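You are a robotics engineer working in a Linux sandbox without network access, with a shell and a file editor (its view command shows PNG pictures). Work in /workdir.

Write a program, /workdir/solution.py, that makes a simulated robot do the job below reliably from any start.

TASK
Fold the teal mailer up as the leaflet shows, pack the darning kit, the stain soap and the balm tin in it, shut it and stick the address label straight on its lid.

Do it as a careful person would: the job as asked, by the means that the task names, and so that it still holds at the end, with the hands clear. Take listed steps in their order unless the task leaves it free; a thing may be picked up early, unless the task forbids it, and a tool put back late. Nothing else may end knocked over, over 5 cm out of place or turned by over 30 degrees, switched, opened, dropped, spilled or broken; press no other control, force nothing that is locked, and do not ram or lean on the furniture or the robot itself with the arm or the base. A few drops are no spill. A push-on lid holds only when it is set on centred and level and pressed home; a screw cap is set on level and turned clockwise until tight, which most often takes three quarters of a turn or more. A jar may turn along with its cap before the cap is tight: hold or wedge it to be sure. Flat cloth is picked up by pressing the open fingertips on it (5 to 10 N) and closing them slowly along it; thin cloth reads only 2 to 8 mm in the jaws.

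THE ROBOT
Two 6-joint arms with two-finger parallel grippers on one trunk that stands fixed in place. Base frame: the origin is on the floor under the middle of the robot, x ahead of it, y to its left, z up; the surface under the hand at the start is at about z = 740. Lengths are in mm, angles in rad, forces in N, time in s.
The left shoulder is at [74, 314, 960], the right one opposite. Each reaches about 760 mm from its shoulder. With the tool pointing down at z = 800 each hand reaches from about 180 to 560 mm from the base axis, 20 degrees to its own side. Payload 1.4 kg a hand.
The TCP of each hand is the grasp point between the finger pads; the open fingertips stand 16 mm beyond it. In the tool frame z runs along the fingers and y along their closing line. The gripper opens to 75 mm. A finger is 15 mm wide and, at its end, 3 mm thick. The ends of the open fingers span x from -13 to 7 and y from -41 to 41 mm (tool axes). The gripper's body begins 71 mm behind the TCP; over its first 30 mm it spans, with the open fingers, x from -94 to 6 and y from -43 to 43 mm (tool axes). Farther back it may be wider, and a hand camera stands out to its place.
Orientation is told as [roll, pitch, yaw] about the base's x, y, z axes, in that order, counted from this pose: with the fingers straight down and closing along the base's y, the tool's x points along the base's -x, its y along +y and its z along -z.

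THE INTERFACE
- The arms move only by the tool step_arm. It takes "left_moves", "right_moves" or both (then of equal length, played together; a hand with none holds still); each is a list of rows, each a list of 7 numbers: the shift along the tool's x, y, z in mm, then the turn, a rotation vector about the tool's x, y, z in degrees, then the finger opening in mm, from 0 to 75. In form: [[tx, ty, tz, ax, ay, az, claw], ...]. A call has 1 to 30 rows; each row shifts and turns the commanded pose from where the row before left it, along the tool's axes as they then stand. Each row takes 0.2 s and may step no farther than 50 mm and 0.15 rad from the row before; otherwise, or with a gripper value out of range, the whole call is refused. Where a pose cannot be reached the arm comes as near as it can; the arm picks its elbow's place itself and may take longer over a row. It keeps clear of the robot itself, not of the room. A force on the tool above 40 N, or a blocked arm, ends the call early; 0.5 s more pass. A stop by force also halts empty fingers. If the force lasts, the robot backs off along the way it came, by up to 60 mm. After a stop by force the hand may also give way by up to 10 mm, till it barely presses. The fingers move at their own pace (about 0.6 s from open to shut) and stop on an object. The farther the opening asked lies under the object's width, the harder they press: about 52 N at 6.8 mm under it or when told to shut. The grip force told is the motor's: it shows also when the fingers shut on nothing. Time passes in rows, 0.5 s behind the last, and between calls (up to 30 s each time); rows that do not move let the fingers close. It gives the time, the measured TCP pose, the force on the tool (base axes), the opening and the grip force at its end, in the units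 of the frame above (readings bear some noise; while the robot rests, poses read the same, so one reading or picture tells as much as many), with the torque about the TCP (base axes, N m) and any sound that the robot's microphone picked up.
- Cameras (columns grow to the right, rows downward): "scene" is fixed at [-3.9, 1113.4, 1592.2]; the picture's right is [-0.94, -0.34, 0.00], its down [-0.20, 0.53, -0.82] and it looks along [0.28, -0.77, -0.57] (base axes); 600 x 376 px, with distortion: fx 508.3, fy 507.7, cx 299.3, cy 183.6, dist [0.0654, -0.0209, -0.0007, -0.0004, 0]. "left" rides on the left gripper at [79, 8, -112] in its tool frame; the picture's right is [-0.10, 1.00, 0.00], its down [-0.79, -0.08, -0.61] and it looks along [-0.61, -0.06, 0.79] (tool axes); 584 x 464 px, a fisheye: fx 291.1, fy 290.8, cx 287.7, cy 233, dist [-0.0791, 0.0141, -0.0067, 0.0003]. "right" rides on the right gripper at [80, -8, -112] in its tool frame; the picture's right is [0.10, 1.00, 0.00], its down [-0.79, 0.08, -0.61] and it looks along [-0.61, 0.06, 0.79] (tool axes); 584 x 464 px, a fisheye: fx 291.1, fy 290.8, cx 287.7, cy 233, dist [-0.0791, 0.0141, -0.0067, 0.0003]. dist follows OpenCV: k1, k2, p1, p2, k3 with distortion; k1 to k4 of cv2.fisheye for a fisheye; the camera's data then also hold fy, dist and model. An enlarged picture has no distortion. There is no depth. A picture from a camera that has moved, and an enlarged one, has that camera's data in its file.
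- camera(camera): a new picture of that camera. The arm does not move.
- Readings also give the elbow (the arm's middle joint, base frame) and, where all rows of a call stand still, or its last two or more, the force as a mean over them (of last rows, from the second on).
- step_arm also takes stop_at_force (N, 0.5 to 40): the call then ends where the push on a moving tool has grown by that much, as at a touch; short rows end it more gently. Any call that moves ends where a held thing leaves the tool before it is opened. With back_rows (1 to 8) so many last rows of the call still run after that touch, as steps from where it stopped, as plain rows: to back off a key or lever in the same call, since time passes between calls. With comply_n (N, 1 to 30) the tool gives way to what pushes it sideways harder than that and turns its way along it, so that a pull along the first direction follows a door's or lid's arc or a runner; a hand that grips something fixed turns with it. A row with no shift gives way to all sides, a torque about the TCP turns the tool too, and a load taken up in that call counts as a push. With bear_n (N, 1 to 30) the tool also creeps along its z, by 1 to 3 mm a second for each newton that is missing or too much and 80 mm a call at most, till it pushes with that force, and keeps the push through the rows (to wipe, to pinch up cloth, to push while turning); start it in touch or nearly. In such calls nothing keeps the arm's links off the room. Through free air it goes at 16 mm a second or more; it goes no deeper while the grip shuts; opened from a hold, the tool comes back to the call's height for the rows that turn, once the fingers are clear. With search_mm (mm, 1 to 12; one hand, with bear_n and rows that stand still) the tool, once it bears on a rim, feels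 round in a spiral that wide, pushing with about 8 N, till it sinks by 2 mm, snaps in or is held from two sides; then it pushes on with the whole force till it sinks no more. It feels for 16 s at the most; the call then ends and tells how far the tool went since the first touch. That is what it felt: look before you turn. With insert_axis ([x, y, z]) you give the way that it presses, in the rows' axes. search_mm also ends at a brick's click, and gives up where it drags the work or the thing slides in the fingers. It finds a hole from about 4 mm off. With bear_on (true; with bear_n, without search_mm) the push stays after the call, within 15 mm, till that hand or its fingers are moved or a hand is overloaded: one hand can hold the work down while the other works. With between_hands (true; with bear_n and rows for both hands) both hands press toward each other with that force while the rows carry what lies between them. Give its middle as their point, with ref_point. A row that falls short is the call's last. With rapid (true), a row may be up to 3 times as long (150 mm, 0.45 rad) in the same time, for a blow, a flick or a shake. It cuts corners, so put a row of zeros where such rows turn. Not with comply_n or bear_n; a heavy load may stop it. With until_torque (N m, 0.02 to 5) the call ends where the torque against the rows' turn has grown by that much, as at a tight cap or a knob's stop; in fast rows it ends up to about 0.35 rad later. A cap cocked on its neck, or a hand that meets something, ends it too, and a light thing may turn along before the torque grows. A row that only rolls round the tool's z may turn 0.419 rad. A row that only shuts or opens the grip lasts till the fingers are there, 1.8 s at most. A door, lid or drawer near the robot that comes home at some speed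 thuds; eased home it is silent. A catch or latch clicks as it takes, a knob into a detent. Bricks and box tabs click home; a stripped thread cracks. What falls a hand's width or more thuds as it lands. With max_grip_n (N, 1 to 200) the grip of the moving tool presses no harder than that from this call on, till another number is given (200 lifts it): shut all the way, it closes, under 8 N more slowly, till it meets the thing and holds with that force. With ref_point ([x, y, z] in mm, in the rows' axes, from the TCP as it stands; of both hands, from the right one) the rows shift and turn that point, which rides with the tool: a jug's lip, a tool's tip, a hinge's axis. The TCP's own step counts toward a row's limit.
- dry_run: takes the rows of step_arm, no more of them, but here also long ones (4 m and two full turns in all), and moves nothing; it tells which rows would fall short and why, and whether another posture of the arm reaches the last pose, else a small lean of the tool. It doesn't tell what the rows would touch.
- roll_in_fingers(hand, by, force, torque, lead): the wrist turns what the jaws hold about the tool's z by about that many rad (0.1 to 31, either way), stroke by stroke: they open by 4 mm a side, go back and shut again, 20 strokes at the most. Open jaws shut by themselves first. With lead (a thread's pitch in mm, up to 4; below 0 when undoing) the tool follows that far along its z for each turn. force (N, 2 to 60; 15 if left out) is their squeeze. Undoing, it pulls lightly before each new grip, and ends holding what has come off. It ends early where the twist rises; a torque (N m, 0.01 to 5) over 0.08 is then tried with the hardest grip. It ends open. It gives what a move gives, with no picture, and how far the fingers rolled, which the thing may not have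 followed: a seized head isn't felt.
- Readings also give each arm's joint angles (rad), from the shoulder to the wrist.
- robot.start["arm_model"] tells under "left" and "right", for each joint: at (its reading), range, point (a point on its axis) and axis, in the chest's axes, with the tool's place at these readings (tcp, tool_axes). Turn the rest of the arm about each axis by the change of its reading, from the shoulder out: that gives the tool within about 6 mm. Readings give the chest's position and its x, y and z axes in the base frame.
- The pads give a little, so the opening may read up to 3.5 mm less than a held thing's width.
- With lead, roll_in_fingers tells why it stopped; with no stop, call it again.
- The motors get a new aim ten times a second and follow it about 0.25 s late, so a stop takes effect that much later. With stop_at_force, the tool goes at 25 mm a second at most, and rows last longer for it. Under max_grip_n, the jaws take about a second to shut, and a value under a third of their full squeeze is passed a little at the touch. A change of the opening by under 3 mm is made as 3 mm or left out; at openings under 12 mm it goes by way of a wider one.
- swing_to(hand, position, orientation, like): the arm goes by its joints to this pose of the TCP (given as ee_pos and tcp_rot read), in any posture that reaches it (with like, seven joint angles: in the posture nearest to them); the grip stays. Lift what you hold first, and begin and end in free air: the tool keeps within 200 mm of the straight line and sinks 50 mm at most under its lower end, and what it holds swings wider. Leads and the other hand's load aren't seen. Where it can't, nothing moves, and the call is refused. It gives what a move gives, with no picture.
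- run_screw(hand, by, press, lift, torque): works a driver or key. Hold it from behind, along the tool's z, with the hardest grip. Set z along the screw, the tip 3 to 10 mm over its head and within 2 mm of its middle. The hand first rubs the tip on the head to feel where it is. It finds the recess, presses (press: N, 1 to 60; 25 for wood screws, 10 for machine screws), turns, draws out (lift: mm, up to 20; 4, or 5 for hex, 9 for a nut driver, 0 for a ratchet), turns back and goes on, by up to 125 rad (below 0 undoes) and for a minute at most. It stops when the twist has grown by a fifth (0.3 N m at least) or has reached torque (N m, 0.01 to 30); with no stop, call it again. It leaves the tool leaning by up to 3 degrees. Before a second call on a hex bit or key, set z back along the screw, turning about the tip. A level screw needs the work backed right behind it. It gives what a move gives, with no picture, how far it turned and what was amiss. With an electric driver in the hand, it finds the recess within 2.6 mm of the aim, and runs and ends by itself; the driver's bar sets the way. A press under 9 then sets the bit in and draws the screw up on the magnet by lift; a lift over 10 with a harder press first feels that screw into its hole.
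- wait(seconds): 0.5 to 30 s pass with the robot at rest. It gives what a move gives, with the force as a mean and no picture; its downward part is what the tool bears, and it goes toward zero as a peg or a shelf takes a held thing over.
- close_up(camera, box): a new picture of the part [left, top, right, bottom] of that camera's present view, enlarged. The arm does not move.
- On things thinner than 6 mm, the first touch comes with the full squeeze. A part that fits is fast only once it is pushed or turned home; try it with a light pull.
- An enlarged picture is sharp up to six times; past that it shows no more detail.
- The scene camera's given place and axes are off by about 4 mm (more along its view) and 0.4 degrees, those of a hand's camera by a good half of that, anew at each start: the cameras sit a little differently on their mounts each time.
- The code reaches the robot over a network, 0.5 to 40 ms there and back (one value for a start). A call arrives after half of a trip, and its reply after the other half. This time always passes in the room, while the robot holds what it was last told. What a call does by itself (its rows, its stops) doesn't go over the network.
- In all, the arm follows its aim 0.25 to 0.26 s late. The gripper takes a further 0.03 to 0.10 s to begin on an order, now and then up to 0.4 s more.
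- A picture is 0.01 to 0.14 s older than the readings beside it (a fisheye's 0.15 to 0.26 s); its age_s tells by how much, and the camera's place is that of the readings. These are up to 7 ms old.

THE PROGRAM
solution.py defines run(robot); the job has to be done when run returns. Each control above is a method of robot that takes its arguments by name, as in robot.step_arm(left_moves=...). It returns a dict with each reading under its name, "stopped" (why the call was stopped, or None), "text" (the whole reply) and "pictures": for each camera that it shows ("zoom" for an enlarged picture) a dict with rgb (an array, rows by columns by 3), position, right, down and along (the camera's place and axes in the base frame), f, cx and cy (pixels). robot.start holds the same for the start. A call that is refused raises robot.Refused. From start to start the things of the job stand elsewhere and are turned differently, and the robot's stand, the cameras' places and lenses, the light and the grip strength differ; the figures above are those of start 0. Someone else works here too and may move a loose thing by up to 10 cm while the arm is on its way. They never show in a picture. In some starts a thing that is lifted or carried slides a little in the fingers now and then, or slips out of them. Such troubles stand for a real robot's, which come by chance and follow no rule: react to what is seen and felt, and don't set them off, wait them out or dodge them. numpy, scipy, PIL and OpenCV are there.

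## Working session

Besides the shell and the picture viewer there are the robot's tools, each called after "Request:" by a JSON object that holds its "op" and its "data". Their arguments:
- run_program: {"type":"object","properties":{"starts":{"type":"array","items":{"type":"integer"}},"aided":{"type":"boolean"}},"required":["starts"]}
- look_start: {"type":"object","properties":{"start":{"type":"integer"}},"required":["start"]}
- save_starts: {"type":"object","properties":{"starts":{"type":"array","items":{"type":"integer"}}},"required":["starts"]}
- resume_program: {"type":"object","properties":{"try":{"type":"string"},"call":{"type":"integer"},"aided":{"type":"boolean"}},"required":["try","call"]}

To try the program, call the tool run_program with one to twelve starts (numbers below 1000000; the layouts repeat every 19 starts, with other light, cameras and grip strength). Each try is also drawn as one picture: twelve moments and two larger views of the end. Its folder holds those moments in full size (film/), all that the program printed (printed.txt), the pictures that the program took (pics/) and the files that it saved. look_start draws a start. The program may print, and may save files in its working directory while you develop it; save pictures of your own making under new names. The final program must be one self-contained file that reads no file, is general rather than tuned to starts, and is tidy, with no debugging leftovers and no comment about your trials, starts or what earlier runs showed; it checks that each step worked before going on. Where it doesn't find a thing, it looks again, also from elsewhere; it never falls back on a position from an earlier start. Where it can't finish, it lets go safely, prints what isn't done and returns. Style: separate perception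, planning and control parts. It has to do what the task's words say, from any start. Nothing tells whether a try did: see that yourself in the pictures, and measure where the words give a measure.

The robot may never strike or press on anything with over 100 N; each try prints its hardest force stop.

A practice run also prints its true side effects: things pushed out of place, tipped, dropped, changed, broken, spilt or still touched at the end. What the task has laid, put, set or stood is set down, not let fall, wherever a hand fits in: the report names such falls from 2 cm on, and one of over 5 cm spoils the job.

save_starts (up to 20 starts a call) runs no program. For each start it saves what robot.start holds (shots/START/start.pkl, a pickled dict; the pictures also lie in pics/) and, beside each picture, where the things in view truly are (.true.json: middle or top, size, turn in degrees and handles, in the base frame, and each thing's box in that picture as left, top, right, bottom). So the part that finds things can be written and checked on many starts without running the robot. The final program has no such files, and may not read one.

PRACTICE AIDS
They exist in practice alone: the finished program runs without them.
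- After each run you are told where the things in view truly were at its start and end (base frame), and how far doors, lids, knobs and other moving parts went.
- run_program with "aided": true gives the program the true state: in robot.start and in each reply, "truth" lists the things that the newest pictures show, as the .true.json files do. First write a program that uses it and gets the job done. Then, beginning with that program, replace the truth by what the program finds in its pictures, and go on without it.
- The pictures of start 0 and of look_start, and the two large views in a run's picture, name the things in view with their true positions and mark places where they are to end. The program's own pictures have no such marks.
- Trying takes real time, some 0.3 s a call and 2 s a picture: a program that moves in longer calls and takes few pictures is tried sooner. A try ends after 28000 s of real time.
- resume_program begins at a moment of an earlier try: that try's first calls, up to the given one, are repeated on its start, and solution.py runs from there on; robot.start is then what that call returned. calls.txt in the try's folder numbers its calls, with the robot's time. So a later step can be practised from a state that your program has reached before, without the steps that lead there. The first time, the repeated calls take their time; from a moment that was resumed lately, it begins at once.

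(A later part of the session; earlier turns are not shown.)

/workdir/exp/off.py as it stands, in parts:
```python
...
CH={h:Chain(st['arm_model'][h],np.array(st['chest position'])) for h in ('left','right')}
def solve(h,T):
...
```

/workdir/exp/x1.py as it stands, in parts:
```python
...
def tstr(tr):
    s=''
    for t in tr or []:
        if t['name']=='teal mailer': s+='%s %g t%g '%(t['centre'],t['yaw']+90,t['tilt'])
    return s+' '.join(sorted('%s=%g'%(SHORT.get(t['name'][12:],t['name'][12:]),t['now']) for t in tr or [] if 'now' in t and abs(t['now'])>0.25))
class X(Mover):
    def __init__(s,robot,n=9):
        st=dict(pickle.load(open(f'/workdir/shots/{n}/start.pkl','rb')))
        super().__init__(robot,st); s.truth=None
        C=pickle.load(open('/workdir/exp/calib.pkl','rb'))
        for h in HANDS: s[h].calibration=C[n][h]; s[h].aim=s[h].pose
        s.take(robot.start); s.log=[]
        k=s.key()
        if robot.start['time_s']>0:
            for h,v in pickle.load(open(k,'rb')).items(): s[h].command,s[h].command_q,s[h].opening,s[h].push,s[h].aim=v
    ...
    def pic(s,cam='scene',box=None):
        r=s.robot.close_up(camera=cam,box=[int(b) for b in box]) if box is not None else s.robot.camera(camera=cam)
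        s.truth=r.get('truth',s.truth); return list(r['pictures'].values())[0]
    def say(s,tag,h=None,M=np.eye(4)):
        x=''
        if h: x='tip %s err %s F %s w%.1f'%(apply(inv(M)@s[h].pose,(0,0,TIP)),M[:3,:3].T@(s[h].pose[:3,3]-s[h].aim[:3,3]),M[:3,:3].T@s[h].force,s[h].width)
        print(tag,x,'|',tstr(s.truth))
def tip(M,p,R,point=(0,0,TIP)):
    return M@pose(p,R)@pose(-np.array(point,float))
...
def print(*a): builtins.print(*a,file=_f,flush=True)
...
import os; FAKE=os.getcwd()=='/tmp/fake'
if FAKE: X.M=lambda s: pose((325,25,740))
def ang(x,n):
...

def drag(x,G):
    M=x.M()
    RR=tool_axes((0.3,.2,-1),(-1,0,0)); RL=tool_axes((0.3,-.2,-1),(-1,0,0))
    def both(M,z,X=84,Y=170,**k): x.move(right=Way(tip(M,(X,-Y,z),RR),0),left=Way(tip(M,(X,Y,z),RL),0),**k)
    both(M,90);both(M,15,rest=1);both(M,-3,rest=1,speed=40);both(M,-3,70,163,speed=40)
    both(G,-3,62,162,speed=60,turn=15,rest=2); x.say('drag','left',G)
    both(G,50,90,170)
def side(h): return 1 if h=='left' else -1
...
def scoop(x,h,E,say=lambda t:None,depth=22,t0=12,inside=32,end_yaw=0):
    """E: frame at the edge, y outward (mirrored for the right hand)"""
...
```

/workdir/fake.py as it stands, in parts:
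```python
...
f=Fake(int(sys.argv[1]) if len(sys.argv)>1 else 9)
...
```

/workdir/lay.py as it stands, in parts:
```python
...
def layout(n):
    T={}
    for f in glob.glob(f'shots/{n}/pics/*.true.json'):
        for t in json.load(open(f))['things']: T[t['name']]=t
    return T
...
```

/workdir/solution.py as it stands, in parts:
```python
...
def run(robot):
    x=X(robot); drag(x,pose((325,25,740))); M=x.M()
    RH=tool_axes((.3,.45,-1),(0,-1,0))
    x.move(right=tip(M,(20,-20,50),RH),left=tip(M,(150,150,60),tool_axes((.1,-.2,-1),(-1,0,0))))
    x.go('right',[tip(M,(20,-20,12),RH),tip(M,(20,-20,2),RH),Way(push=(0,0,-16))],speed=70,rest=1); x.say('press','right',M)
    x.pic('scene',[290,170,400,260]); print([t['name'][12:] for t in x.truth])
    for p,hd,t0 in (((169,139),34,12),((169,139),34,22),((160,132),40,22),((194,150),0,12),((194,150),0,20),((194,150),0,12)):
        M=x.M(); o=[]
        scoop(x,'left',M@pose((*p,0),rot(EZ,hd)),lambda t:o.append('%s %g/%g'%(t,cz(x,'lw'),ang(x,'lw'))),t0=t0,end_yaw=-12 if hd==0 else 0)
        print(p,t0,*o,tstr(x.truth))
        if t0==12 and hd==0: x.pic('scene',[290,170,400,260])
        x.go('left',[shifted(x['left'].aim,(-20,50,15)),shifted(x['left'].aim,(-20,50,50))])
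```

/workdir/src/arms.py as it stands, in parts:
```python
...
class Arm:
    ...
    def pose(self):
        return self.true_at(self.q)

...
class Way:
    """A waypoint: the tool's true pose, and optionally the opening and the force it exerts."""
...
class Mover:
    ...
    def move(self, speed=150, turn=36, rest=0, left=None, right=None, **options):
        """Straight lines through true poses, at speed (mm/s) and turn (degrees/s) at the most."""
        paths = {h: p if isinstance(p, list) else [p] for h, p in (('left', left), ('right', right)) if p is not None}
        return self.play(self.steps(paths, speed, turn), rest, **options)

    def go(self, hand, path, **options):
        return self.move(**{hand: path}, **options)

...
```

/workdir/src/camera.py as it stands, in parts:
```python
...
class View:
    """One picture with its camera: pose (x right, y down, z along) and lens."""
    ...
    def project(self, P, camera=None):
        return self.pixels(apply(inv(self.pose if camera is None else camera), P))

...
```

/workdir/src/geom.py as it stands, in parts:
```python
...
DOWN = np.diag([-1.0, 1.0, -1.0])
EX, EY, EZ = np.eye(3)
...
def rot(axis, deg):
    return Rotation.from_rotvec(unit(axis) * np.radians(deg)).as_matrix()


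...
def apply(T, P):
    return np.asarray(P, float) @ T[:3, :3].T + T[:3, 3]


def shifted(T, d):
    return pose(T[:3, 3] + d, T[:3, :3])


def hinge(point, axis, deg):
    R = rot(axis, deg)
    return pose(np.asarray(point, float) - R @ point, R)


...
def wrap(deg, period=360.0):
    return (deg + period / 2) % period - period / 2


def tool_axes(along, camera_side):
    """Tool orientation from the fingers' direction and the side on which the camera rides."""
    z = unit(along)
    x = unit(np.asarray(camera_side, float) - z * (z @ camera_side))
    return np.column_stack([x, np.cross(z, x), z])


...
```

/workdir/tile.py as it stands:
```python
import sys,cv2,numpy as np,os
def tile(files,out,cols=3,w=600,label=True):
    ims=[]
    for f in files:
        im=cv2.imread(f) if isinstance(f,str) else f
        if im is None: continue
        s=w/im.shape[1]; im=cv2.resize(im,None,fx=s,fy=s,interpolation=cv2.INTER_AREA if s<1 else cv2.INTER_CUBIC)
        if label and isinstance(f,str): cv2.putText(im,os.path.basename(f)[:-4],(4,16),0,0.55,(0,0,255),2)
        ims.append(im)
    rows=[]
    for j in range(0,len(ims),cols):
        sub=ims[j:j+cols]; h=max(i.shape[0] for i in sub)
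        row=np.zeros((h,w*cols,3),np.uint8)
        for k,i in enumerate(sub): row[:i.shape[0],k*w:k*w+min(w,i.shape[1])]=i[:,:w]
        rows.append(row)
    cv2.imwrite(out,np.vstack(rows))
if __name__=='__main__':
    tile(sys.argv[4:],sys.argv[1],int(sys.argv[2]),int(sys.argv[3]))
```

```bash
cd /workdir && cat src/geom.py src/camera.py src/arms.py && cat fake.py last.sh exp/off.py
```

```text
import numpy as np
from scipy.spatial.transform import Rotation

DOWN = np.diag([-1.0, 1.0, -1.0])
EX, EY, EZ = np.eye(3)


def vec(*a):
    return np.array(a, float)


def unit(v):
    return np.asarray(v, float) / np.linalg.norm(v)


def rot(axis, deg):
    return Rotation.from_rotvec(unit(axis) * np.radians(deg)).as_matrix()


def rotvec(R):
    return Rotation.from_matrix(R).as_rotvec()


def exp_rot(w):
    a = np.sqrt(w[0] ** 2 + w[1] ** 2 + w[2] ** 2)
    K = np.array([[0, -w[2], w[1]], [w[2], 0, -w[0]], [-w[1], w[0], 0]])
    if a < 1e-9:
        return np.eye(3) + K
    return np.eye(3) + np.sin(a) / a * K + (1 - np.cos(a)) / a ** 2 * K @ K


def pose(p=(0, 0, 0), R=None):
    T = np.eye(4)
    T[:3, 3] = p
    if R is not None:
        T[:3, :3] = R
    return T


def inv(T):
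    return pose(-T[:3, :3].T @ T[:3, 3], T[:3, :3].T)


def apply(T, P):
    return np.asarray(P, float) @ T[:3, :3].T + T[:3, 3]


def shifted(T, d):
    return pose(T[:3, 3] + d, T[:3, :3])


def hinge(point, axis, deg):
    R = rot(axis, deg)
    return pose(np.asarray(point, float) - R @ point, R)


def blend(A, B, s):
    w = rotvec(A[:3, :3].T @ B[:3, :3])
    return pose(A[:3, 3] + s * (B[:3, 3] - A[:3, 3]), A[:3, :3] @ exp_rot(s * w))


def gap(A, B):
    """Distance (mm) and angle (degrees) between two poses."""
    return (np.linalg.norm(A[:3, 3] - B[:3, 3]),
            np.degrees(np.linalg.norm(rotvec(A[:3, :3].T @ B[:3, :3]))))


def heading(T):
    return np.degrees(np.arctan2(T[1, 0], T[0, 0]))


def wrap(deg, period=360.0):
    return (deg + period / 2) % period - period / 2


def tool_axes(along, camera_side):
    """Tool orientation from the fingers' direction and the side on which the camera rides."""
    z = unit(along)
    x = unit(np.asarray(camera_side, float) - z * (z @ camera_side))
    return np.column_stack([x, np.cross(z, x), z])


def from_rpy(rpy):
    return Rotation.from_euler('xyz', rpy).as_matrix() @ DOWN


def to_rpy(R):
    return Rotation.from_matrix(R @ DOWN).as_euler('xyz')


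class Chain:
    """Forward and inverse kinematics of one arm, from the model that the robot tells."""
    USED = [0, 1, 3, 4, 5, 6]

    def __init__(self, model, chest):
        def pick(key):
            return np.array(model[key], float)[self.USED]
        self.at, self.range = pick('at'), pick('range')
        self.point = pick('point') + chest
        self.axis = pick('axis') / np.linalg.norm(pick('axis'), axis=1)[:, None]
        axes = Rotation.from_matrix(np.array(model['tool_axes']).T).as_matrix()
        self.home = pose(np.array(model['tcp']) + chest, axes)

    def frames(self, q):
        """Tool pose, and a point on and the direction of each joint's axis."""
        R, t = np.eye(3), np.zeros(3)
        points, axes = np.empty((6, 3)), np.empty((6, 3))
        for i in range(6):
            points[i], axes[i] = R @ self.point[i] + t, R @ self.axis[i]
            R = R @ exp_rot(self.axis[i] * (q[i] - self.at[i]))
            t = points[i] - R @ self.point[i]
        return pose(t, R) @ self.home, points, axes

    def fk(self, q):
        return self.frames(q)[0]

    def jacobian(self, q):
        T, points, axes = self.frames(q)
        return T, np.vstack([np.cross(axes, T[:3, 3] - points).T, axes.T])

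    def ik(self, T, q0, steps=40):
        """Joint angles (limits not applied) nearest to q0 for pose T, and the remaining error."""
        q = np.array(q0, float)
        weight = vec(1, 1, 1, 200, 200, 200)
        for _ in range(steps):
            now, J = self.jacobian(q)
            e = np.r_[T[:3, 3] - now[:3, 3], rotvec(T[:3, :3] @ now[:3, :3].T)] * weight
            if np.linalg.norm(e) < 0.05:
                break
            J = J * weight[:, None]
            dq = np.linalg.solve(J.T @ J + 30 * np.eye(6), J.T @ e)
            q += dq * min(1.0, 0.4 / np.abs(dq).max())
        return q, np.linalg.norm(e)

    def margin(self, q):
        return min((q - self.range[:, 0]).min(), (self.range[:, 1] - q).min())
import cv2
import numpy as np
from geom import *


class View:
    """One picture with its camera: pose (x right, y down, z along) and lens."""

    def __init__(self, data):
        self.rgb = np.ascontiguousarray(data['rgb'])
        self.height, self.width = self.rgb.shape[:2]
        axes = np.column_stack([data['right'], data['down'], data['along']])
        self.pose = pose(data['position'], Rotation.from_matrix(axes).as_matrix())
        self.f = vec(data['f'], data.get('fy', data['f']))
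        self.centre = vec(data['cx'], data['cy'])
        self.fisheye = data.get('model') == 'fisheye'
        self.dist = np.array(data.get('dist', np.zeros(5)), float)

    def pixels(self, P):
        """Pixels of points given in the camera's own axes."""
        x, y, z = P[..., 0], P[..., 1], P[..., 2]
        k = self.dist
        if self.fisheye:
            r = np.hypot(x, y) + 1e-9
            t = np.minimum(np.arctan2(r, z), 1.5)
            s = t * (1 + t * t * (k[0] + t * t * (k[1] + t * t * (k[2] + t * t * k[3])))) / r
            a, b = x * s, y * s
        else:
            z = np.maximum(z, 1.0)
            a, b = x / z, y / z
            r2 = np.minimum(a * a + b * b, 1.5)
            s = 1 + r2 * (k[0] + r2 * (k[1] + r2 * k[4]))
            a, b = (a * s + 2 * k[2] * a * b + k[3] * (r2 + 2 * a * a),
                    b * s + k[2] * (r2 + 2 * b * b) + 2 * k[3] * a * b)
        return np.stack([a, b], -1) * self.f + self.centre

    def project(self, P, camera=None):
        return self.pixels(apply(inv(self.pose if camera is None else camera), P))

    def rays(self, uv):
        """Unit directions of pixels, in the camera's own axes."""
        ab = (np.asarray(uv, float) - self.centre) / self.f
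        k = self.dist
        if self.fisheye:
            r = np.linalg.norm(ab, axis=-1) + 1e-9
            t = r.copy()
            for _ in range(12):
                t = np.minimum(r / (1 + t * t * (k[0] + t * t * (k[1] + t * t * (k[2] + t * t * k[3])))), 1.5)
            return np.concatenate([ab * (np.sin(t) / r)[..., None], np.cos(t)[..., None]], -1)
        d = np.concatenate([ab, np.ones(ab.shape[:-1] + (1,))], -1)
        for _ in range(6):
            d[..., :2] += (np.asarray(uv, float) - self.pixels(d * 100)) / self.f
        return d / np.linalg.norm(d, axis=-1, keepdims=True)

    def on_plane(self, uv, z):
        d = self.rays(uv) @ self.pose[:3, :3].T
        return self.pose[:3, 3] + d * ((z - self.pose[2, 3]) / np.minimum(d[..., 2:], -1e-3))

    def inside(self, uv, border=2):
        ok = ((uv[..., 0] >= border) & (uv[..., 0] < self.width - 1 - border)
              & (uv[..., 1] >= border) & (uv[..., 1] < self.height - 1 - border))
        if self.fisheye:
            ok &= np.linalg.norm((uv - self.centre) / self.f, axis=-1) < 0.94
        return ok


def sample(image, uv):
    """Bilinear samples of an image at an array of pixels."""
    flat = uv.reshape(-1, 2).astype(np.float32)
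    count = len(flat)
    grid = np.zeros((-(-max(count, 1) // 1024) * 1024, 2), np.float32)
    grid[:count] = flat
    out = cv2.remap(image, grid.reshape(-1, 1024, 2), None, cv2.INTER_LINEAR, borderMode=cv2.BORDER_REPLICATE)
    return out.reshape((-1,) + image.shape[2:])[:count].reshape(uv.shape[:-1] + image.shape[2:])
import numpy as np
from geom import *

HANDS = ('left', 'right')
TIP = 16.0


class Trouble(Exception):
    """A step did not work out."""


class Arm:
    """One arm: its readings, its commanded pose, and the calibration between read and true poses.

    The calibration holds six joint offsets (degrees), the shift and turn of the arm's foot and
    the shift and turn of the camera on its mount (mm, degrees).
    """
    SAG = np.radians([0, 0.08, 0.12, 0.3, 0, 0])
    STIFFNESS = vec(80, 80, 80, 10, 10, 10)

    def __init__(self, name, start):
        self.name = name
        self.chain = Chain(start['arm_model'][name], np.array(start['chest position']))
        self.calibration = np.zeros(18)
        self.update(start)
        self.command, self.command_q = self.read, self.q
        self.opening = self.width
        self.push = np.zeros(3)
        self.aim = self.pose

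    def update(self, reply):
        n = self.name
        self.read = pose(reply[n + '_ee_pos'], from_rpy(reply[n + '_tcp_rot']))
        self.q = self.chain.ik(self.read, np.array(reply[n + '_joint angles'])[Chain.USED], 4)[0]
        self.width = reply[n + '_gripper_width']
        self.force = np.array(reply.get(n + '_mean force', reply[n + '_wrist_force']), float)

    def sag(self, q):
        T, P, A = self.chain.frames(q)
        weights = [(12, (P[1] + P[2]) / 2), (10, (P[2] + P[3]) / 2), (4.5, (P[3] + P[4]) / 2),
                   (4, P[5]), (7, apply(T, (-40, 0, -100)))]
        torque = np.zeros(6)
        for j in (1, 2, 3):
            for w, c in weights[j - 1:]:
                torque[j] += w * (A[j][1] * (c - P[j])[0] - A[j][0] * (c - P[j])[1]) / 1000
        return self.SAG * torque

    def foot(self, c):
        p = self.chain.point[0]
        R = exp_rot(np.radians(c[9:12]))
        return pose(p - R @ p + c[6:9], R)

    def true_at(self, q, calibration=None, sag=None):
        c = self.calibration if calibration is None else calibration
        return self.foot(c) @ self.chain.fk(q + np.radians(c[:6]) + (self.sag(q) if sag is None else sag))

    def joints_for(self, T, seed):
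        """Motor angles that put the tool truly at T, and what is left of the error."""
        c = self.calibration
        offset = np.radians(c[:6])
        q, error = self.chain.ik(inv(self.foot(c)) @ T, seed + offset)
        return q - offset - self.sag(q), error

    @property
    def pose(self):
        return self.true_at(self.q)

    def lead(self, q, push):
        """How far the motors' aim has to lead for the fingertips to exert a force."""
        T, J = self.chain.jacobian(q)
        return J.T @ np.r_[push, np.cross(TIP * T[:3, 2], push)] / 1000 / self.STIFFNESS

    def set_command(self, T):
        self.command, self.command_q = T, self.chain.ik(T, self.q)[0]
        self.push, self.aim = np.zeros(3), self.true_at(self.command_q)


class Way:
    """A waypoint: the tool's true pose, and optionally the opening and the force it exerts."""

    def __init__(self, T=None, opening=None, push=None):
        self.T, self.opening, self.push = T, opening, push

    def after(self, last):
        return Way(last.T if self.T is None else self.T, last.opening if self.opening is None else self.opening,
                   last.push if self.push is None else np.array(self.push, float))


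class Mover:
    """Moves the hands along true poses in the base frame."""

    def __init__(self, robot, start):
        self.robot = robot
        self.arms = {h: Arm(h, start) for h in HANDS}
        self.reply = start

    def __getitem__(self, hand):
        return self.arms[hand]

    def take(self, reply):
        self.reply = reply
        for arm in self.arms.values():
            arm.update(reply)

    def steps(self, paths, speed, turn):
        """Rows of (motor angles, waypoint) through the waypoints, of which each hand has equally many."""
        rows = {h: [] for h in paths}
        at = {h: Way(self[h].aim, self[h].opening, self[h].push) for h in paths}
        q = {h: self[h].command_q for h in paths}
        for k in range(len(next(iter(paths.values())))):
            to = {h: (p[k] if isinstance(p[k], Way) else Way(p[k])).after(at[h]) for h, p in paths.items()}
            seconds = max(max(gap(at[h].T, to[h].T) / vec(speed, turn)) for h in paths)
            seconds = max([seconds] + [np.linalg.norm(to[h].push - at[h].push) / 20 for h in paths]
                          + [abs(to[h].opening - at[h].opening) / 70 for h in paths])
            n = max(1, int(np.ceil(seconds * 5 - 0.01)))
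            for h in paths:
                a, b = at[h], to[h]
                for s in np.arange(1, n + 1) / n:
                    way = Way(blend(a.T, b.T, s), a.opening + s * (b.opening - a.opening), a.push + s * (b.push - a.push))
                    q[h], error = self[h].joints_for(way.T, q[h])
                    if error > 1 or self[h].chain.margin(q[h]) < 0:
                        raise Trouble(f'the {h} hand cannot reach {np.round(way.T[:3, 3])} {np.round(q[h], 2)}')
                    rows[h].append((q[h] + self[h].lead(q[h], way.push), way))
            at = to
        return rows

    def play(self, rows, rest=0, **options):
        """Sends the rows; tells whether all of them ran."""
        rows = {h: r + r[-1:] * rest for h, r in rows.items()}
        for k in range(0, len(next(iter(rows.values()))), 30):
            part = {h: r[k:k + 30] for h, r in rows.items()}
            poses = {h: [self[h].command] + [self[h].chain.fk(q) for q, _ in r] for h, r in part.items()}
            moves = {}
            for h, P in poses.items():
                steps = [inv(A) @ B for A, B in zip(P, P[1:])]
                moves[h + '_moves'] = [[*np.round(D[:3, 3], 4).tolist(),
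                                        *np.round(np.degrees(rotvec(D[:3, :3])), 4).tolist(),
                                        round(float(way.opening), 1)] for D, (_, way) in zip(steps, part[h])]
            self.take(self.robot.step_arm(**moves, **options))
            if self.reply['stopped'] or 'out of reach' in self.reply['text']:
                print('   STOP', self.reply['stopped'], [l for l in self.reply['text'].split('\n') if 'out of reach' in l])
                for h, P in poses.items():
                    self[h].set_command(nearest_on_path(P, self[h].read))
                return False
            for h, r in part.items():
                arm, (q, way) = self[h], r[-1]
                arm.command, arm.command_q = poses[h][-1], q
                arm.aim, arm.opening, arm.push = way.T, way.opening, way.push
        return True

    def move(self, speed=150, turn=36, rest=0, left=None, right=None, **options):
        """Straight lines through true poses, at speed (mm/s) and turn (degrees/s) at the most."""
        paths = {h: p if isinstance(p, list) else [p] for h, p in (('left', left), ('right', right)) if p is not None}
        return self.play(self.steps(paths, speed, turn), rest, **options)

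    def go(self, hand, path, **options):
        return self.move(**{hand: path}, **options)

    def swing(self, rest=0, **targets):
        """Joint-space move to motor angles."""
        n = 1
        for h, q in targets.items():
            q0 = self[h].command_q
            P = [self[h].chain.fk(q0 + (q - q0) * s) for s in np.linspace(0, 1, 11)]
            d, a = np.array([gap(A, B) for A, B in zip(P, P[1:])]).max(0) * 10
            n = max(n, int(max(d / 42, a / 7.8)) + 1)
        rows = {h: [self[h].command_q + (q - self[h].command_q) * (i + 1) / n for i in range(n)]
                for h, q in targets.items()}
        return self.play({h: [(q, Way(self[h].true_at(q), self[h].opening, np.zeros(3))) for q in qs]
                          for h, qs in rows.items()}, rest)


def nearest_on_path(poses, T):
    best = None
    for A, B in zip(poses, poses[1:]):
        for s in np.linspace(0, 1, 9):
            P = blend(A, B, s)
            d, a = gap(P, T)
            if best is None or d * d + a * a < best[0]:
                best = d * d + a * a, P
    return best[1]
"""offline kinematic check of solution.py (no physics)"""
import sys,pickle,json,runpy,os,numpy as np
sys.path.insert(0,'/workdir/src')
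from geom import *
class Fake:
    def __init__(s,n):
        s.start=pickle.load(open(f'/workdir/shots/{n}/start.pkl','rb')); st=s.start
        st['truth']=json.load(open(f'/workdir/shots/{n}/pics/000_scene.true.json'))['things']
        s.ch={h:Chain(st['arm_model'][h],np.array(st['chest position'])) for h in('left','right')}
        s.r=dict(st); s.T={h:pose(st[h+'_ee_pos'],from_rpy(st[h+'_tcp_rot'])) for h in s.ch}; s.q={h:np.array(st[h+'_joint angles'])[Chain.USED] for h in s.ch}; s.n=0; s.t=0
    def step_arm(s,left_moves=None,right_moves=None,**k):
        s.n+=1; s.t+=.5+.2*len(left_moves or right_moves)
        for h,rows in(('left',left_moves),('right',right_moves)):
            for r in rows or []:
                assert np.linalg.norm(r[:3])<=50 and np.linalg.norm(r[3:6])<=8.59,r
                s.T[h]=s.T[h]@pose(r[:3],exp_rot(np.radians(r[3:6]))); s.q[h]=s.ch[h].ik(s.T[h],s.q[h])[0]; s.r[h+'_gripper_width']=r[6]
            s.r[h+'_ee_pos']=s.T[h][:3,3]; s.r[h+'_tcp_rot']=to_rpy(s.T[h][:3,:3]); s.r[h+'_joint angles']=np.insert(s.q[h],2,0)
        s.r['time_s']=s.t
        return dict(s.r)
    def wait(s,**k): return dict(s.r)
    def camera(s,camera,**k): s.n+=1; return {'pictures':{camera:s.start['pictures'][camera]}}
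    close_up=camera
os.makedirs('/tmp/fake',exist_ok=True); os.chdir('/tmp/fake')
f=Fake(int(sys.argv[1]) if len(sys.argv)>1 else 9)
try: runpy.run_path('/workdir/solution.py')['run'](f); print('ok',f.n,'calls',round(f.t),'s')
except Exception as e:
    import traceback; tb=[t for t in traceback.extract_tb(e.__traceback__) if 'arms.py' not in t.filename][1:]
    print('FAIL',repr(e),[(os.path.basename(t.filename),t.lineno) for t in tb])
#!/bin/bash
# last.sh [cols width] : log and tiled pictures of the newest run
cd /workdir; d=$(ls -d runs/* | tail -1); echo $d; cut -c1-220 $d/log.txt; python3 tile.py v/b.png ${1:-3} ${2:-500} $(ls $d/pics/*.png | grep -v /000_)
import sys,pickle,numpy as np
sys.path.insert(0,'/workdir/src')
from geom import *
np.set_printoptions(precision=2,suppress=True,linewidth=200)
st=pickle.load(open('/workdir/shots/9/start.pkl','rb'))
CH={h:Chain(st['arm_model'][h],np.array(st['chest position'])) for h in ('left','right')}
def solve(h,T):
    ch=CH[h]; base=ch.point[0]; d=T[:3,3]-T[:3,2]*170-base; a=np.arctan2(d[1],d[0])*ch.axis[0][2]
    best=None
    for q6 in (0,-1.6,1.6):
      for q4 in (0.8,-0.5):
        q,e=ch.ik(T,[a,0.5,1.8,q4,1.57,q6])
        q[5]=(q[5]+np.pi)%(2*np.pi)-np.pi
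        if e<1 and (best is None or ch.margin(q)>ch.margin(best)): best=q
      if best is not None and ch.margin(best)>0: break
    return best,(ch.margin(best) if best is not None else -9)
```

View /workdir/start0/pics/000_scene.png

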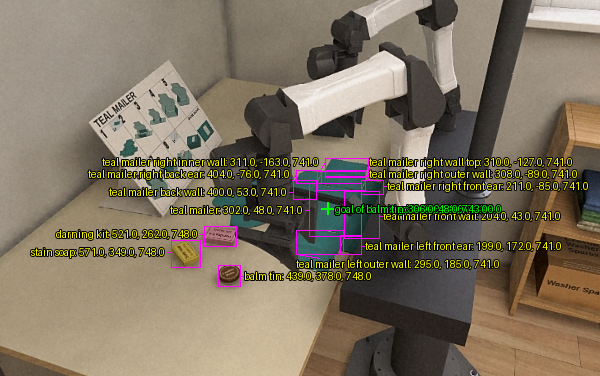

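```bash
cd /workdir && ls v runs | head -80 && cat lay.py && python3 lay.py
```

```text
runs:
002_start9
003_start9
004_start9
005_start9
006_start9
007_start6
007_start9
008_start9
009_start9
010_start9
011_start9
012_start9
013_start9
014_start9
015_start9
016_start9
017_start9
018_start9
019_start9
020_start9

v:
a.png
b.png
scenes0.png
scenes1.png
import json,glob,numpy as np,sys,cv2
sys.path.insert(0,'src')
from geom import *
H=[(-131,0),(-129,100),(-127,133),(-113,159),(-66,159),(-64,103),(-64,171),(-58,243),(58,243),(64,171),(64,103),(66,159),(113,159),(127,133),(130,96),(150,125),(186,150),(228,150),(248,92),(296,87),(316,67),(316,0)]
OUT=np.array([(a,b,0) for a,b in H]+[(a,-b,0) for a,b in H[::-1]],float)
def layout(n):
    T={}
    for f in glob.glob(f'shots/{n}/pics/*.true.json'):
        for t in json.load(open(f))['things']: T[t['name']]=t
    return T
if __name__=='__main__':
  tiles=[]
  for n in range(19):
    T=layout(n); m=T['teal mailer']; M=pose((*m['centre'][:2],740),rot(EZ,m['yaw']+90))
    im=np.full((225,310,3),255,np.uint8); px=lambda P:np.int32(np.c_[155-P[:,1]/4,215-P[:,0]/4])
    cv2.fillPoly(im,[px(apply(M,OUT))],(150,150,0))
    def rect(c,yaw,a,b,col,off=(0,0)):
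        P=np.array([(a,b,0),(-a,b,0),(-a,-b,0),(a,-b,0)])/2+(*off,0); cv2.fillPoly(im,[px(apply(pose(c,rot(EZ,yaw)),P))],col)
    for k,a,b,col in(('darning kit',75,48,(180,100,255)),('stain soap',70,40,(0,200,220)),('balm tin',48,48,(0,60,120))):
        rect(T[k]['centre'],T[k]['yaw'],a,b,col)
    if 'address label' in T:
        l=T['address label']; rect(l['centre'],l['yaw'],120,118,(60,60,60),(0,38)); rect(l['centre'],l['yaw'],60,90,(200,200,200))
    for y in(300,-300): cv2.circle(im,tuple(px(np.array([[60,y,0]]))[0].tolist()),8,(0,0,0),-1)
    cv2.rectangle(im,(0,0),(309,224),(0,0,0)); cv2.putText(im,str(n),(4,16),0,.5,(0,0,255),2); tiles.append(im)
  tiles.append(tiles[0]*0)
  cv2.imwrite('v/a.png',np.vstack([np.hstack(tiles[i:i+5]) for i in range(0,20,5)]))
```

View /workdir/v/a.png

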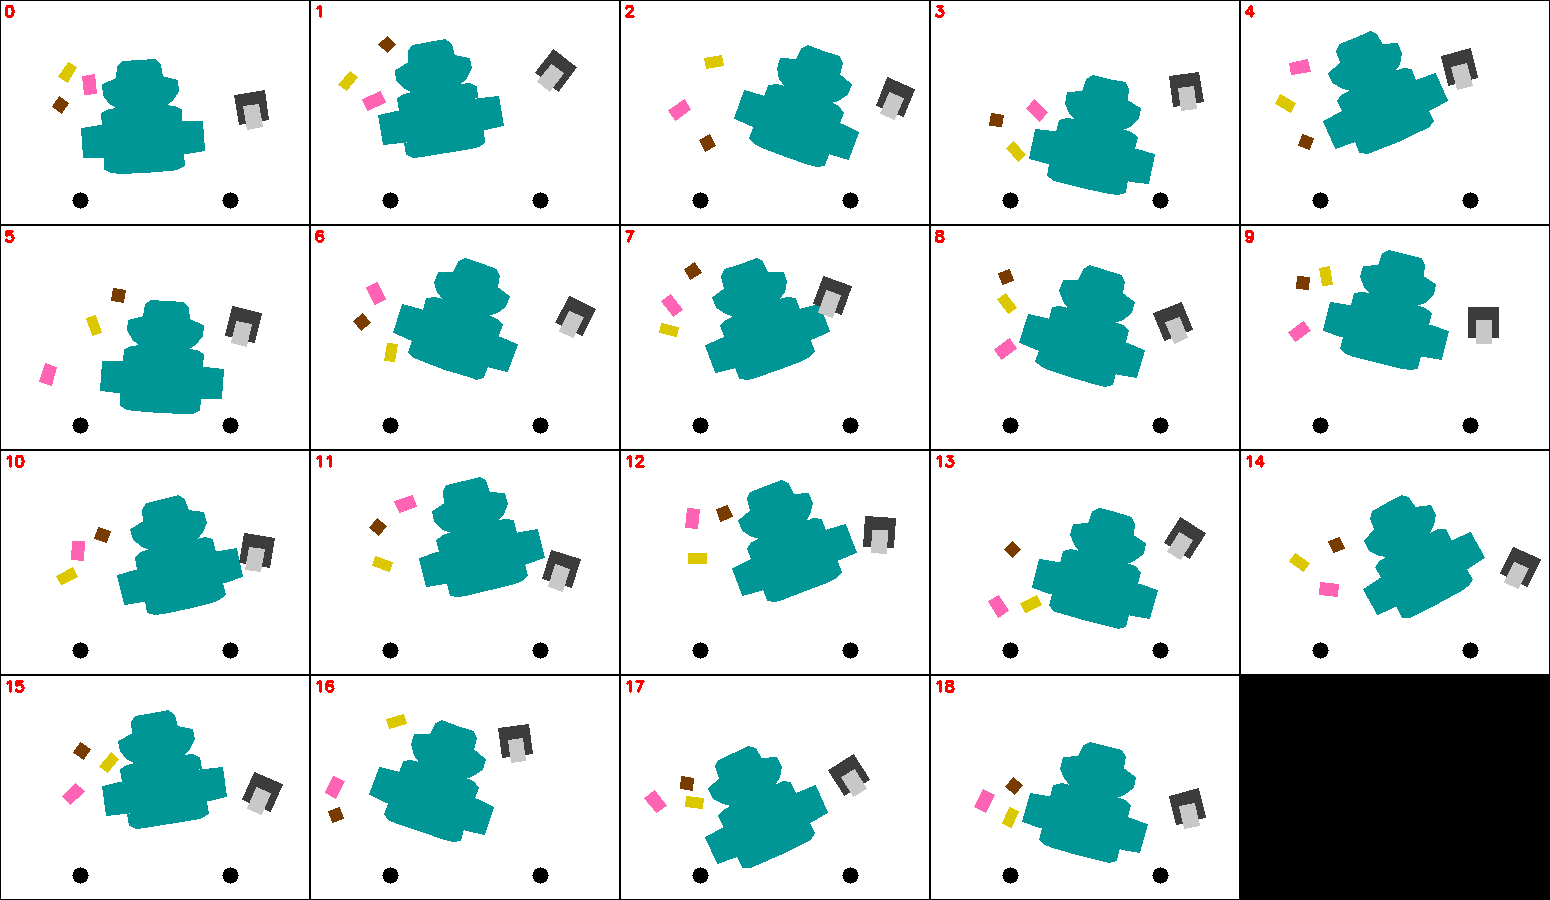

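```bash
cd /workdir && cat > t.py <<'E'
from lay import *
for n in range(19):
    T=layout(n); m=T['teal mailer']; s='%2d M %4.0f %4.0f %4.0f |'%(n,*m['centre'][:2],m['yaw']+90)
    for k in('darning kit','stain soap','balm tin'):
        c=np.array(T[k]['centre'][:2]); d=c-(60,300); s+=' (%3.0f,%3.0f) r%3.0f y%4.0f |'%(*c,np.hypot(*d),wrap(T[k]['yaw']-np.degrees(np.arctan2(d[1],d[0])),180))
    l=T.get('address label')
    if l: d=np.array(l['centre'][:2])-(60,-300); s+=' L (%3.0f,%4.0f) r%3.0f hd%4.0f'%(*l['centre'][:2],np.hypot(*d),l['yaw']+90)
    print(s)
print(sorted(T))
E
python3 t.py
```

```text
 0 M  302   48    3 | (521,262) r463 y  13 | (571,349) r513 y -38 | (439,378) r387 y  42 | L (393,-392) r345 hd   9
 1 M  378   95    9 | (455,364) r400 y -75 | (536,467) r504 y -60 | (682,312) r622 y  44 | L (549,-341) r491 hd -38
 2 M  359  -86  -20 | (420,381) r369 y -69 | (612,243) r555 y -74 | (288,271) r230 y  38 | L (436,-468) r412 hd -22
 3 M  234  -29  -12 | (418,192) r374 y  65 | (255,275) r197 y  50 | (379,354) r324 y  73 | L (465,-410) r420 hd   8
 4 M  416   38   23 | (591,381) r537 y -88 | (446,438) r410 y  41 | (291,355) r237 y -32 | L (555,-268) r496 hd  15
 5 M  240  -27   -4 | (262,427) r239 y -49 | (458,244) r402 y  27 | (577,145) r540 y -82 | L (425,-346) r368 hd -14
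 6 M  407   39  -19 | (587,355) r530 y  19 | (350,295) r290 y  -8 | (472,412) r427 y  24 | L (462,-426) r421 hd -27
 7 M  406   30   20 | (538,412) r491 y  25 | (440,423) r399 y  59 | (676,329) r617 y -61 | L (544,-217) r491 hd -20
 8 M  375   11  -17 | (364,318) r305 y -58 | (547,312) r487 y  37 | (652,316) r592 y  15 | L (439,-367) r385 hd  22
 9 M  436   37  -14 | (434,381) r383 y -65 | (655,276) r595 y  10 | (629,367) r573 y  78 | L (432,-355) r376 hd   0
10 M  355 -101   13 | (457,308) r397 y  -4 | (355,352) r300 y -70 | (520,210) r469 y  -7 | L (422,-401) r376 hd -10
11 M  428  -69   14 | (644,237) r587 y -63 | (404,330) r345 y  66 | (552,347) r494 y  43 | L (348,-375) r298 hd -18
12 M  419  -77   21 | (585,331) r526 y  -8 | (426,310) r366 y  88 | (607,203) r556 y  32 | L (493,-417) r449 hd  -3
13 M  304  -39  -15 | (235,346) r181 y  18 | (244,216) r202 y -36 | (462,290) r402 y  48 | L (476,-380) r424 hd -32
14 M  366 -116   28 | (303,264) r246 y -88 | (410,381) r359 y  41 | (480,233) r425 y  32 | L (358,-486) r351 hd -25
15 M  394  -38    9 | (384,327) r325 y -51 | (509,183) r464 y -26 | (555,292) r495 y  55 | L (356,-415) r318 hd -23
16 M  356  133  -19 | (411,521) r415 y -60 | (674,274) r615 y -71 | (299,516) r322 y -23 | L (558,-208) r506 hd   8
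17 M  261   33   25 | (353,478) r343 y   9 | (351,321) r292 y  80 | (426,351) r370 y -14 | L (428,-316) r368 hd  32
18 M  269    0  -15 | (356,402) r313 y -49 | (291,297) r231 y -22 | (416,283) r356 y -39 | L (296,-418) r264 hd  14
['address label', 'balm tin', 'darning kit', 'stain soap', 'teal mailer', 'teal mailer back wall', 'teal mailer front wall', 'teal mailer inside', 'teal mailer left front ear', 'teal mailer left inner wall', 'teal mailer left outer wall', 'teal mailer left wall top', 'teal mailer right back ear', 'teal mailer right front ear', 'teal mailer right outer wall', 'teal mailer right wall top']
```

```bash
cd /workdir && cat > t.py <<'E'
import sys; sys.path.insert(0,'exp')
from off import *
ch=CH['left']; print(ch.range.T); print(ch.point)
for lean in (0,10,20,30,40,45,50,60):
    best=0
    for r in range(460,760,5):
        R=rot(EY,-lean)@DOWN
        q,m=solve('left',pose((60+r,300,742),R)@pose((0,0,-16)))
        if m>0.0: best=r,q
    print(lean,best)
E
python3 t.py; python3 - <<'E'
import json
for t in json.load(open('/workdir/shots/9/pics/000_scene.true.json'))['things']: 
    if 'mailer ' not in t['name']: print(t)
E
```

```text
[[-2.58 -1.54  0.03 -1.54  0.03 -2.06]
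 [ 3.02  2.06  3.05  1.54  3.11  2.06]]
[[  60.1  299.9  919. ]
 [  79.8  296.7  959.9]
 [  96.6  294.  1223.4]
 [ 345.6  254.3 1216.5]
 [ 383.3  248.3 1141.8]
 [ 343.7  254.4 1107.2]]
0 (490, array([-0.  ,  1.44,  0.36,  1.34,  1.57, -0.  ]))
10 (535, array([-0.  ,  1.43,  0.36,  1.18,  1.57, -0.  ]))
20 (580, array([-0.  ,  1.43,  0.38,  0.98,  1.57, -0.  ]))
30 (625, array([-0.  ,  1.46,  0.35,  0.8 ,  1.57, -0.  ]))
40 (665, array([-0.  ,  1.46,  0.43,  0.55,  1.57, -0.  ]))
45 (685, array([-0.  ,  1.51,  0.39,  0.46,  1.57, -0.  ]))
50 (705, array([-0.  ,  1.61,  0.24,  0.42,  1.57, -0.  ]))
60 (730, array([-0.  ,  1.55,  0.48,  0.06,  1.57, -0.  ]))
{'name': 'teal mailer', 'centre': [436.0, 37.0, 741.0], 'size': [206.0, 128.0, 3.0], 'yaw': -104.0, 'tilt': 0, 'foot_top_z': [740.0, 743.0], 'box': [252, 211, 336, 302]}
{'name': 'darning kit', 'centre': [434.0, 381.0, 748.0], 'size': [75.0, 48.0, 17.0], 'yaw': -53.0, 'tilt': 0, 'foot_top_z': [740.0, 757.0], 'box': [203, 148, 236, 171]}
{'name': 'stain soap', 'centre': [655.0, 276.0, 748.0], 'size': [70.0, 40.0, 17.0], 'yaw': -172.0, 'tilt': 0, 'foot_top_z': [740.0, 757.0], 'box': [295, 138, 324, 162]}
{'name': 'balm tin', 'centre': [629.0, 367.0, 748.0], 'size': [50.0, 50.0, 17.0], 'yaw': 85.0, 'tilt': 0, 'foot_top_z': [740.0, 757.0], 'box': [275, 126, 292, 142]}
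{'name': 'address label', 'centre': [432.0, -355.0, 815.0], 'size': [60.0, 90.0, 0.0], 'yaw': -90.0, 'tilt': 0, 'foot_top_z': [814.0, 816.0]}
{'name': 'label feeder', 'centre': [470.0, -354.0, 777.0], 'size': [120.0, 118.0, 75.0], 'yaw': -90.0, 'tilt': 0, 'foot_top_z': [740.0, 815.0], 'box': [400, 338, 440, 362]}
```

```bash
cd /workdir && sed -i 's/if FAKE: X.M=lambda s: pose((325,25,740))/if FAKE: X.M=lambda s: s.goal/; s/^def drag(x,G):/def drag(x,G):\n    if FAKE: x.goal=pose((436,37,740),rot(EZ,-14))/; s/^    both(G,50,90,170)/    both(G,50,90,170); x.goal=G/' exp/x1.py && sed -i 's/drag(x,pose((325,25,740)))/drag(x,pose((335,10,740),rot(EZ,12)))/; s/tip(M,(20,-20,/tip(M,(35,-10,/g' solution.py && python3 fake.py
```

```text
ok 65 calls 87 s
```

Request:
{"op": "run_program", "data": {"starts": [9], "aided": true}}

```text
start 9: the program ran to its end; ended at 89 s after 65 calls; force stops 0; side effects: care parcel is still touched; picture: runs/021_start9/film.png
truly, at the start (base frame, mm): teal mailer middle [436.0, 37.0, 741.0], turned -104.0 degrees; darning kit middle [434.0, 381.0, 748.0], turned -53.0 degrees; teal mailer inside top [440.0, 36.0, 743.0], turned -104.0 degrees; stain soap middle [655.0, 276.0, 748.0], turned -172.0 degrees; balm tin middle [629.0, 367.0, 748.0], turned 85.0 degrees; address label middle [432.0, -355.0, 815.0], turned -90.0 degrees; teal mailer left front ear middle [373.0, 185.0, 741.0], turned to -0.0 degrees (shut 90.0, open 0.0); label feeder middle [470.0, -354.0, 777.0], turned -90.0 degrees; teal mailer left wall top middle [478.0, 207.0, 741.0], turned to 0.0 degrees (shut 90.0, open 0.0); teal mailer left inner wall middle [486.0, 243.0, 741.0], turned to 0.0 degrees (shut 90.0, open 0.0);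 teal mailer left outer wall middle [469.0, 171.0, 741.0], turned to 0.0 degrees (shut 90.0, open 0.0); teal mailer front wall middle [341.0, 60.0, 741.0], turned to 0.0 degrees (shut 90.0, open 0.0); teal mailer right inner wall middle [385.0, -168.0, 741.0], turned to 0.0 degrees (shut 90.0, open 0.0); teal mailer left back ear middle [560.0, 139.0, 741.0], turned to 0.0 degrees (shut 90.0, open 0.0); teal mailer right wall top middle [394.0, -133.0, 741.0], turned to 0.0 degrees (shut 90.0, open 0.0); teal mailer right front ear middle [311.0, -65.0, 741.0], turned to -0.0 degrees (shut 90.0, open 0.0)
truly, at the end (base frame, mm): teal mailer middle [333.0, 8.0, 741.0], turned -79.0 degrees; darning kit middle [434.0, 381.0, 748.0], turned -53.0 degrees; teal mailer inside top [337.0, 8.0, 743.0], turned -79.0 degrees; stain soap middle [655.0, 276.0, 748.0], turned -172.0 degrees; balm tin middle [629.0, 367.0, 748.0], turned 85.0 degrees; address label middle [432.0, -355.0, 815.0], turned -90.0 degrees; teal mailer back wall middle [430.0, 26.0, 742.0], turned to 0.0 degrees (shut 90.0, open 0.0); teal mailer left lid wing middle [503.0, 160.0, 742.0], turned to 0.5 degrees (shut 90.0, open 0.0); teal mailer right outer wall middle [359.0, -128.0, 742.0], turned to 0.0 degrees (shut 90.0, open 0.0); teal mailer front wall middle [237.0, -11.0, 741.0], turned to -0.0 degrees (shut 90.0, open 0.0); teal mailer right back ear middle [453.0, -101.0, 742.0], turned to 0.0 degrees (shut 90.0, open 0.0); teal mailer left back ear middle [404.0, 152.0, 742.0], turned to 0.1 degrees (shut 90.0, open 0.0); teal mailer left outer wall middle [307.0, 143.0, 742.0], turned to 0.0 degrees (shut 90.0, open 0.0); teal mailer right wall top middle [366.0, -164.0, 742.0], turned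 to 0.0 degrees (shut 90.0, open 0.0); teal mailer right front ear middle [263.0, -137.0, 741.0], turned to 0.0 degrees (shut 90.0, open 0.0); teal mailer lid middle [524.0, 44.0, 742.0], turned to -0.0 degrees (shut 90.0, open 0.0)
truly, parts that move: teal mailer left front ear turns from 90 (shut) to 0 (open) degrees: -0 at the start, -0 to -0 on the way, -0 at the end; teal mailer left wall top turns from 90 (shut) to 0 (open) degrees: 0 at the start, 0 to 0.1 on the way, 0.1 at the end; teal mailer left inner wall turns from 90 (shut) to 0 (open) degrees: 0 at the start, 0 to 0 on the way, 0 at the end; teal mailer left outer wall turns from 90 (shut) to 0 (open) degrees: 0 at the start, 0 to 0 on the way, 0 at the end; teal mailer front wall turns from 90 (shut) to 0 (open) degrees: 0 at the start, 0 to 0 on the way, -0 at the end; teal mailer right inner wall turns from 90 (shut) to 0 (open) degrees: 0 at the start, 0 to 0 on the way, 0 at the end; teal mailer left back ear turns from 90 (shut) to 0 (open) degrees: 0 at the start, 0 to 0.1 on the way, 0.1 at the end; teal mailer right wall top turns from 90 (shut) to 0 (open) degrees: 0 at the start, 0 to 0 on the way, 0 at the end
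```

```bash
cd /workdir && ./last.sh
```

```text
runs/021_start9
drag tip [ 77.2 157.2   2.8] err [14.4 -4.5  5.5] F [ 3.1 -0.4  1.1] w0.0 | [339.0, 8.0, 742.0] 11 t0 
press tip [ 31.  -14.3   0.9] err [-3.8 -4.1 -0.9] F [-1.5 -1.  17.3] w0.0 | [333.0, 8.0, 741.0] 12 t0 
['', '', 'inside', '', '', 'l', 'back wall', 'left back ear', 'left lid wing', 'right outer wall', 'front wall', 'right back ear', 'right wall top', 'left outer wall', 'left wall top', 'right front ear']
(169, 139) 12 in 0.5/0 lift 0.5/0.8 twist 0.5/0.8 tilt 0.5/0.8 slide 0.5/0.8 [333.0, 8.0, 741.0] 12 t0 lw=0.8
(169, 139) 22 in 0.5/0.7 lift 5.5/4.9 twist 0.5/0.6 tilt 0.5/0.6 slide 0.5/0.6 [333.0, 8.0, 741.0] 12 t0 lw=0.6
(160, 132) 22 in 0.5/0.6 lift 0.5/0.9 twist 0.5/0.9 tilt 0.5/0.9 slide 0.5/0.9 [333.0, 8.0, 741.0] 12 t0 lw=0.9
(194, 150) 12 in 0.5/0.8 lift 6.5/4.7 twist 10.5/6.4 tilt 12.5/8.1 slide 13.5/8.8 [333.0, 8.0, 741.0] 11 t0 B=3.5 L=1.3 lw=8.8
(194, 150) 20 in 0.5/0.2 lift 5.5/5.1 twist 0.5/0.7 tilt 0.5/0.7 slide 0.5/0.7 [333.0, 8.0, 741.0] 11 t0 lw=0.7
(194, 150) 12 in 0.5/0.7 lift 8.5/6.6 twist 9.5/6.1 tilt 8.5/6.9 slide 12.5/8.5 [333.0, 8.0, 741.0] 11 t0 B=3.3 L=1 lw=8.5
```

View /workdir/v/b.png

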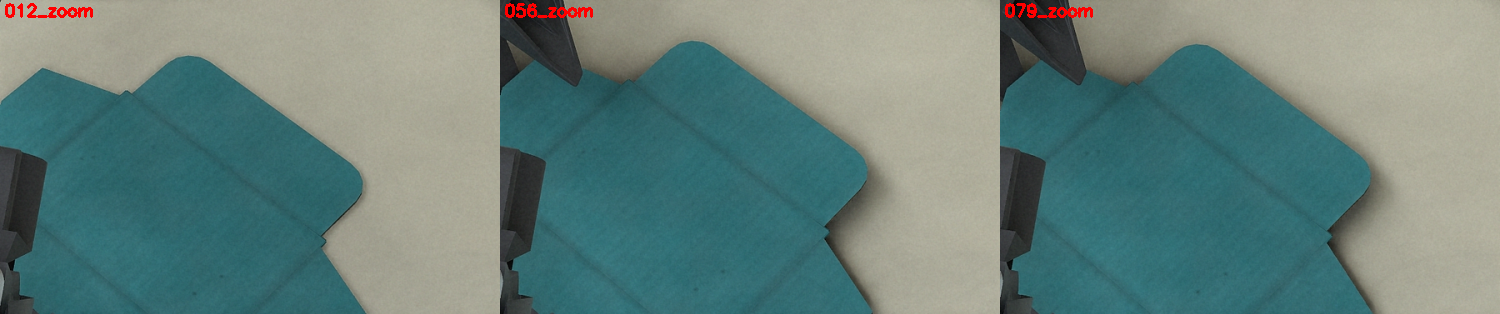

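```bash
cd /workdir && head -5 runs/021_start9/calls.txt && tail -3 runs/021_start9/calls.txt && cat tile.py
```

```text
1 3.0 s step_arm
2 4.3 s step_arm
3 5.6 s step_arm
4 6.5 s step_arm
5 10.7 s step_arm
63 87.7 s step_arm
64 87.7 s close_up
65 89.0 s step_arm
import sys,cv2,numpy as np,os
def tile(files,out,cols=3,w=600,label=True):
    ims=[]
    for f in files:
        im=cv2.imread(f) if isinstance(f,str) else f
        if im is None: continue
        s=w/im.shape[1]; im=cv2.resize(im,None,fx=s,fy=s,interpolation=cv2.INTER_AREA if s<1 else cv2.INTER_CUBIC)
        if label and isinstance(f,str): cv2.putText(im,os.path.basename(f)[:-4],(4,16),0,0.55,(0,0,255),2)
        ims.append(im)
    rows=[]
    for j in range(0,len(ims),cols):
        sub=ims[j:j+cols]; h=max(i.shape[0] for i in sub)
        row=np.zeros((h,w*cols,3),np.uint8)
        for k,i in enumerate(sub): row[:i.shape[0],k*w:k*w+min(w,i.shape[1])]=i[:,:w]
        rows.append(row)
    cv2.imwrite(out,np.vstack(rows))
if __name__=='__main__':
    tile(sys.argv[4:],sys.argv[1],int(sys.argv[2]),int(sys.argv[3]))
```

```bash
cd /workdir && cat > exp/st.py <<'E'
from x1 import *
def mark(x,name): print('== %s t=%.1f'%(name,x.reply['time_s']),tstr(x.truth))
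def look(x,P=(0,0,40),r=260):
    """scene close-up round a point of the mailer"""
    from camera import View
    st=pickle.load(open('/workdir/shots/%d/start.pkl'%x.n,'rb')); v=View(st['pictures']['scene'])
    c=apply(x.M(),P); u=v.project(c); s=r*v.f[0]/np.linalg.norm(c-v.pose[:3,3])
    x.pic('scene',[max(u[0]-s,0),max(u[1]-s*.8,0),min(u[0]+s,v.width),min(u[1]+s*.8,v.height)])
def slot(M,phi,opening=35):
    L=M@hinge((64,0,1.5),EY,-phi)
    b=np.interp(phi,[0,30,90,150],[-12,-12,20,20]); e=np.interp(phi,[0,70,100,150],[32,10,0,-22])
    R=rot(EZ,-b)@rot(EX,e-90)@tool_axes((0,0,-1),(-1,0,0))@rot(EZ,-max(phi-100,0)*.9)
    return Way(L@pose((192,115,-1.5-32*np.tan(np.radians(max(e,0)))),R)@pose((0,-opening/2,-16)),opening)
def press(x,h,M,p,R,force=16):
    x.go(h,[Way(tip(M,(*p,45),R),0)]); x.go(h,[tip(M,(*p,12),R),tip(M,(*p,2),R),Way(push=(0,0,-force))],speed=70,rest=1)
def unpress(x,h,d=(0,0,50)):
    x.go(h,[Way(push=(0,0,0)),shifted(x[h].aim,d)])
def s_wing(x):
    drag(x,pose((335,10,740),rot(EZ,12))); M=x.M()
    RH=tool_axes((.3,.45,-1),(0,-1,0))
    x.move(right=tip(M,(35,-10,50),RH),left=tip(M,(150,150,60),tool_axes((.1,-.2,-1),(-1,0,0))))
    press(x,'right',M,(35,-10),RH); M=x.M()
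    scoop(x,'left',M@pose((194,150,0)),t0=10,end_yaw=-12); look(x,(130,0,0)); mark(x,'wing')
def s_back(x):
    M=x.M()
    for a in ([8,20,35],[50,65],[80,95]):
        x.go('left',[slot(M,p) for p in a],rest=2); x.say('back %d'%a[-1],'left',M)
    look(x,(60,0,100)); mark(x,'back90')
E
sed -i 's/super().__init__(robot,st); s.truth=None/super().__init__(robot,st); s.truth=None; s.n=n/' exp/x1.py
cat > solution.py <<'E'
import sys; sys.path.insert(0,'/workdir/exp')
from st import *
def run(robot):
    x=X(robot); s_wing(x); s_back(x)
E
cat > last.sh <<'E'
#!/bin/bash
# last.sh [cols width] : log (with call numbers at == marks) and tiled pictures of the newest run
cd /workdir; d=$(ls -dt runs/*/ | head -1); echo $d
python3 - $d <<'P'
import sys,re
d=sys.argv[1]; C={}
for l in open(d+'calls.txt'):
    w=l.split()
    try: C[float(w[1])]=w[0]
    except Exception: pass
for l in open(d+'log.txt'):
    m=re.search(r' t=([\d.]+)',l)
    if m and l.startswith('=='): l=l.replace(m.group(0),m.group(0)+' call '+str(C.get(float(m.group(1)))))
    print(l.rstrip()[:230])
P
python3 tile.py v/b.png ${1:-3} ${2:-500} $(ls $d/pics/*.png | grep -v /000_)
E
python3 fake.py
```

```text
ok 22 calls 35 s
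```

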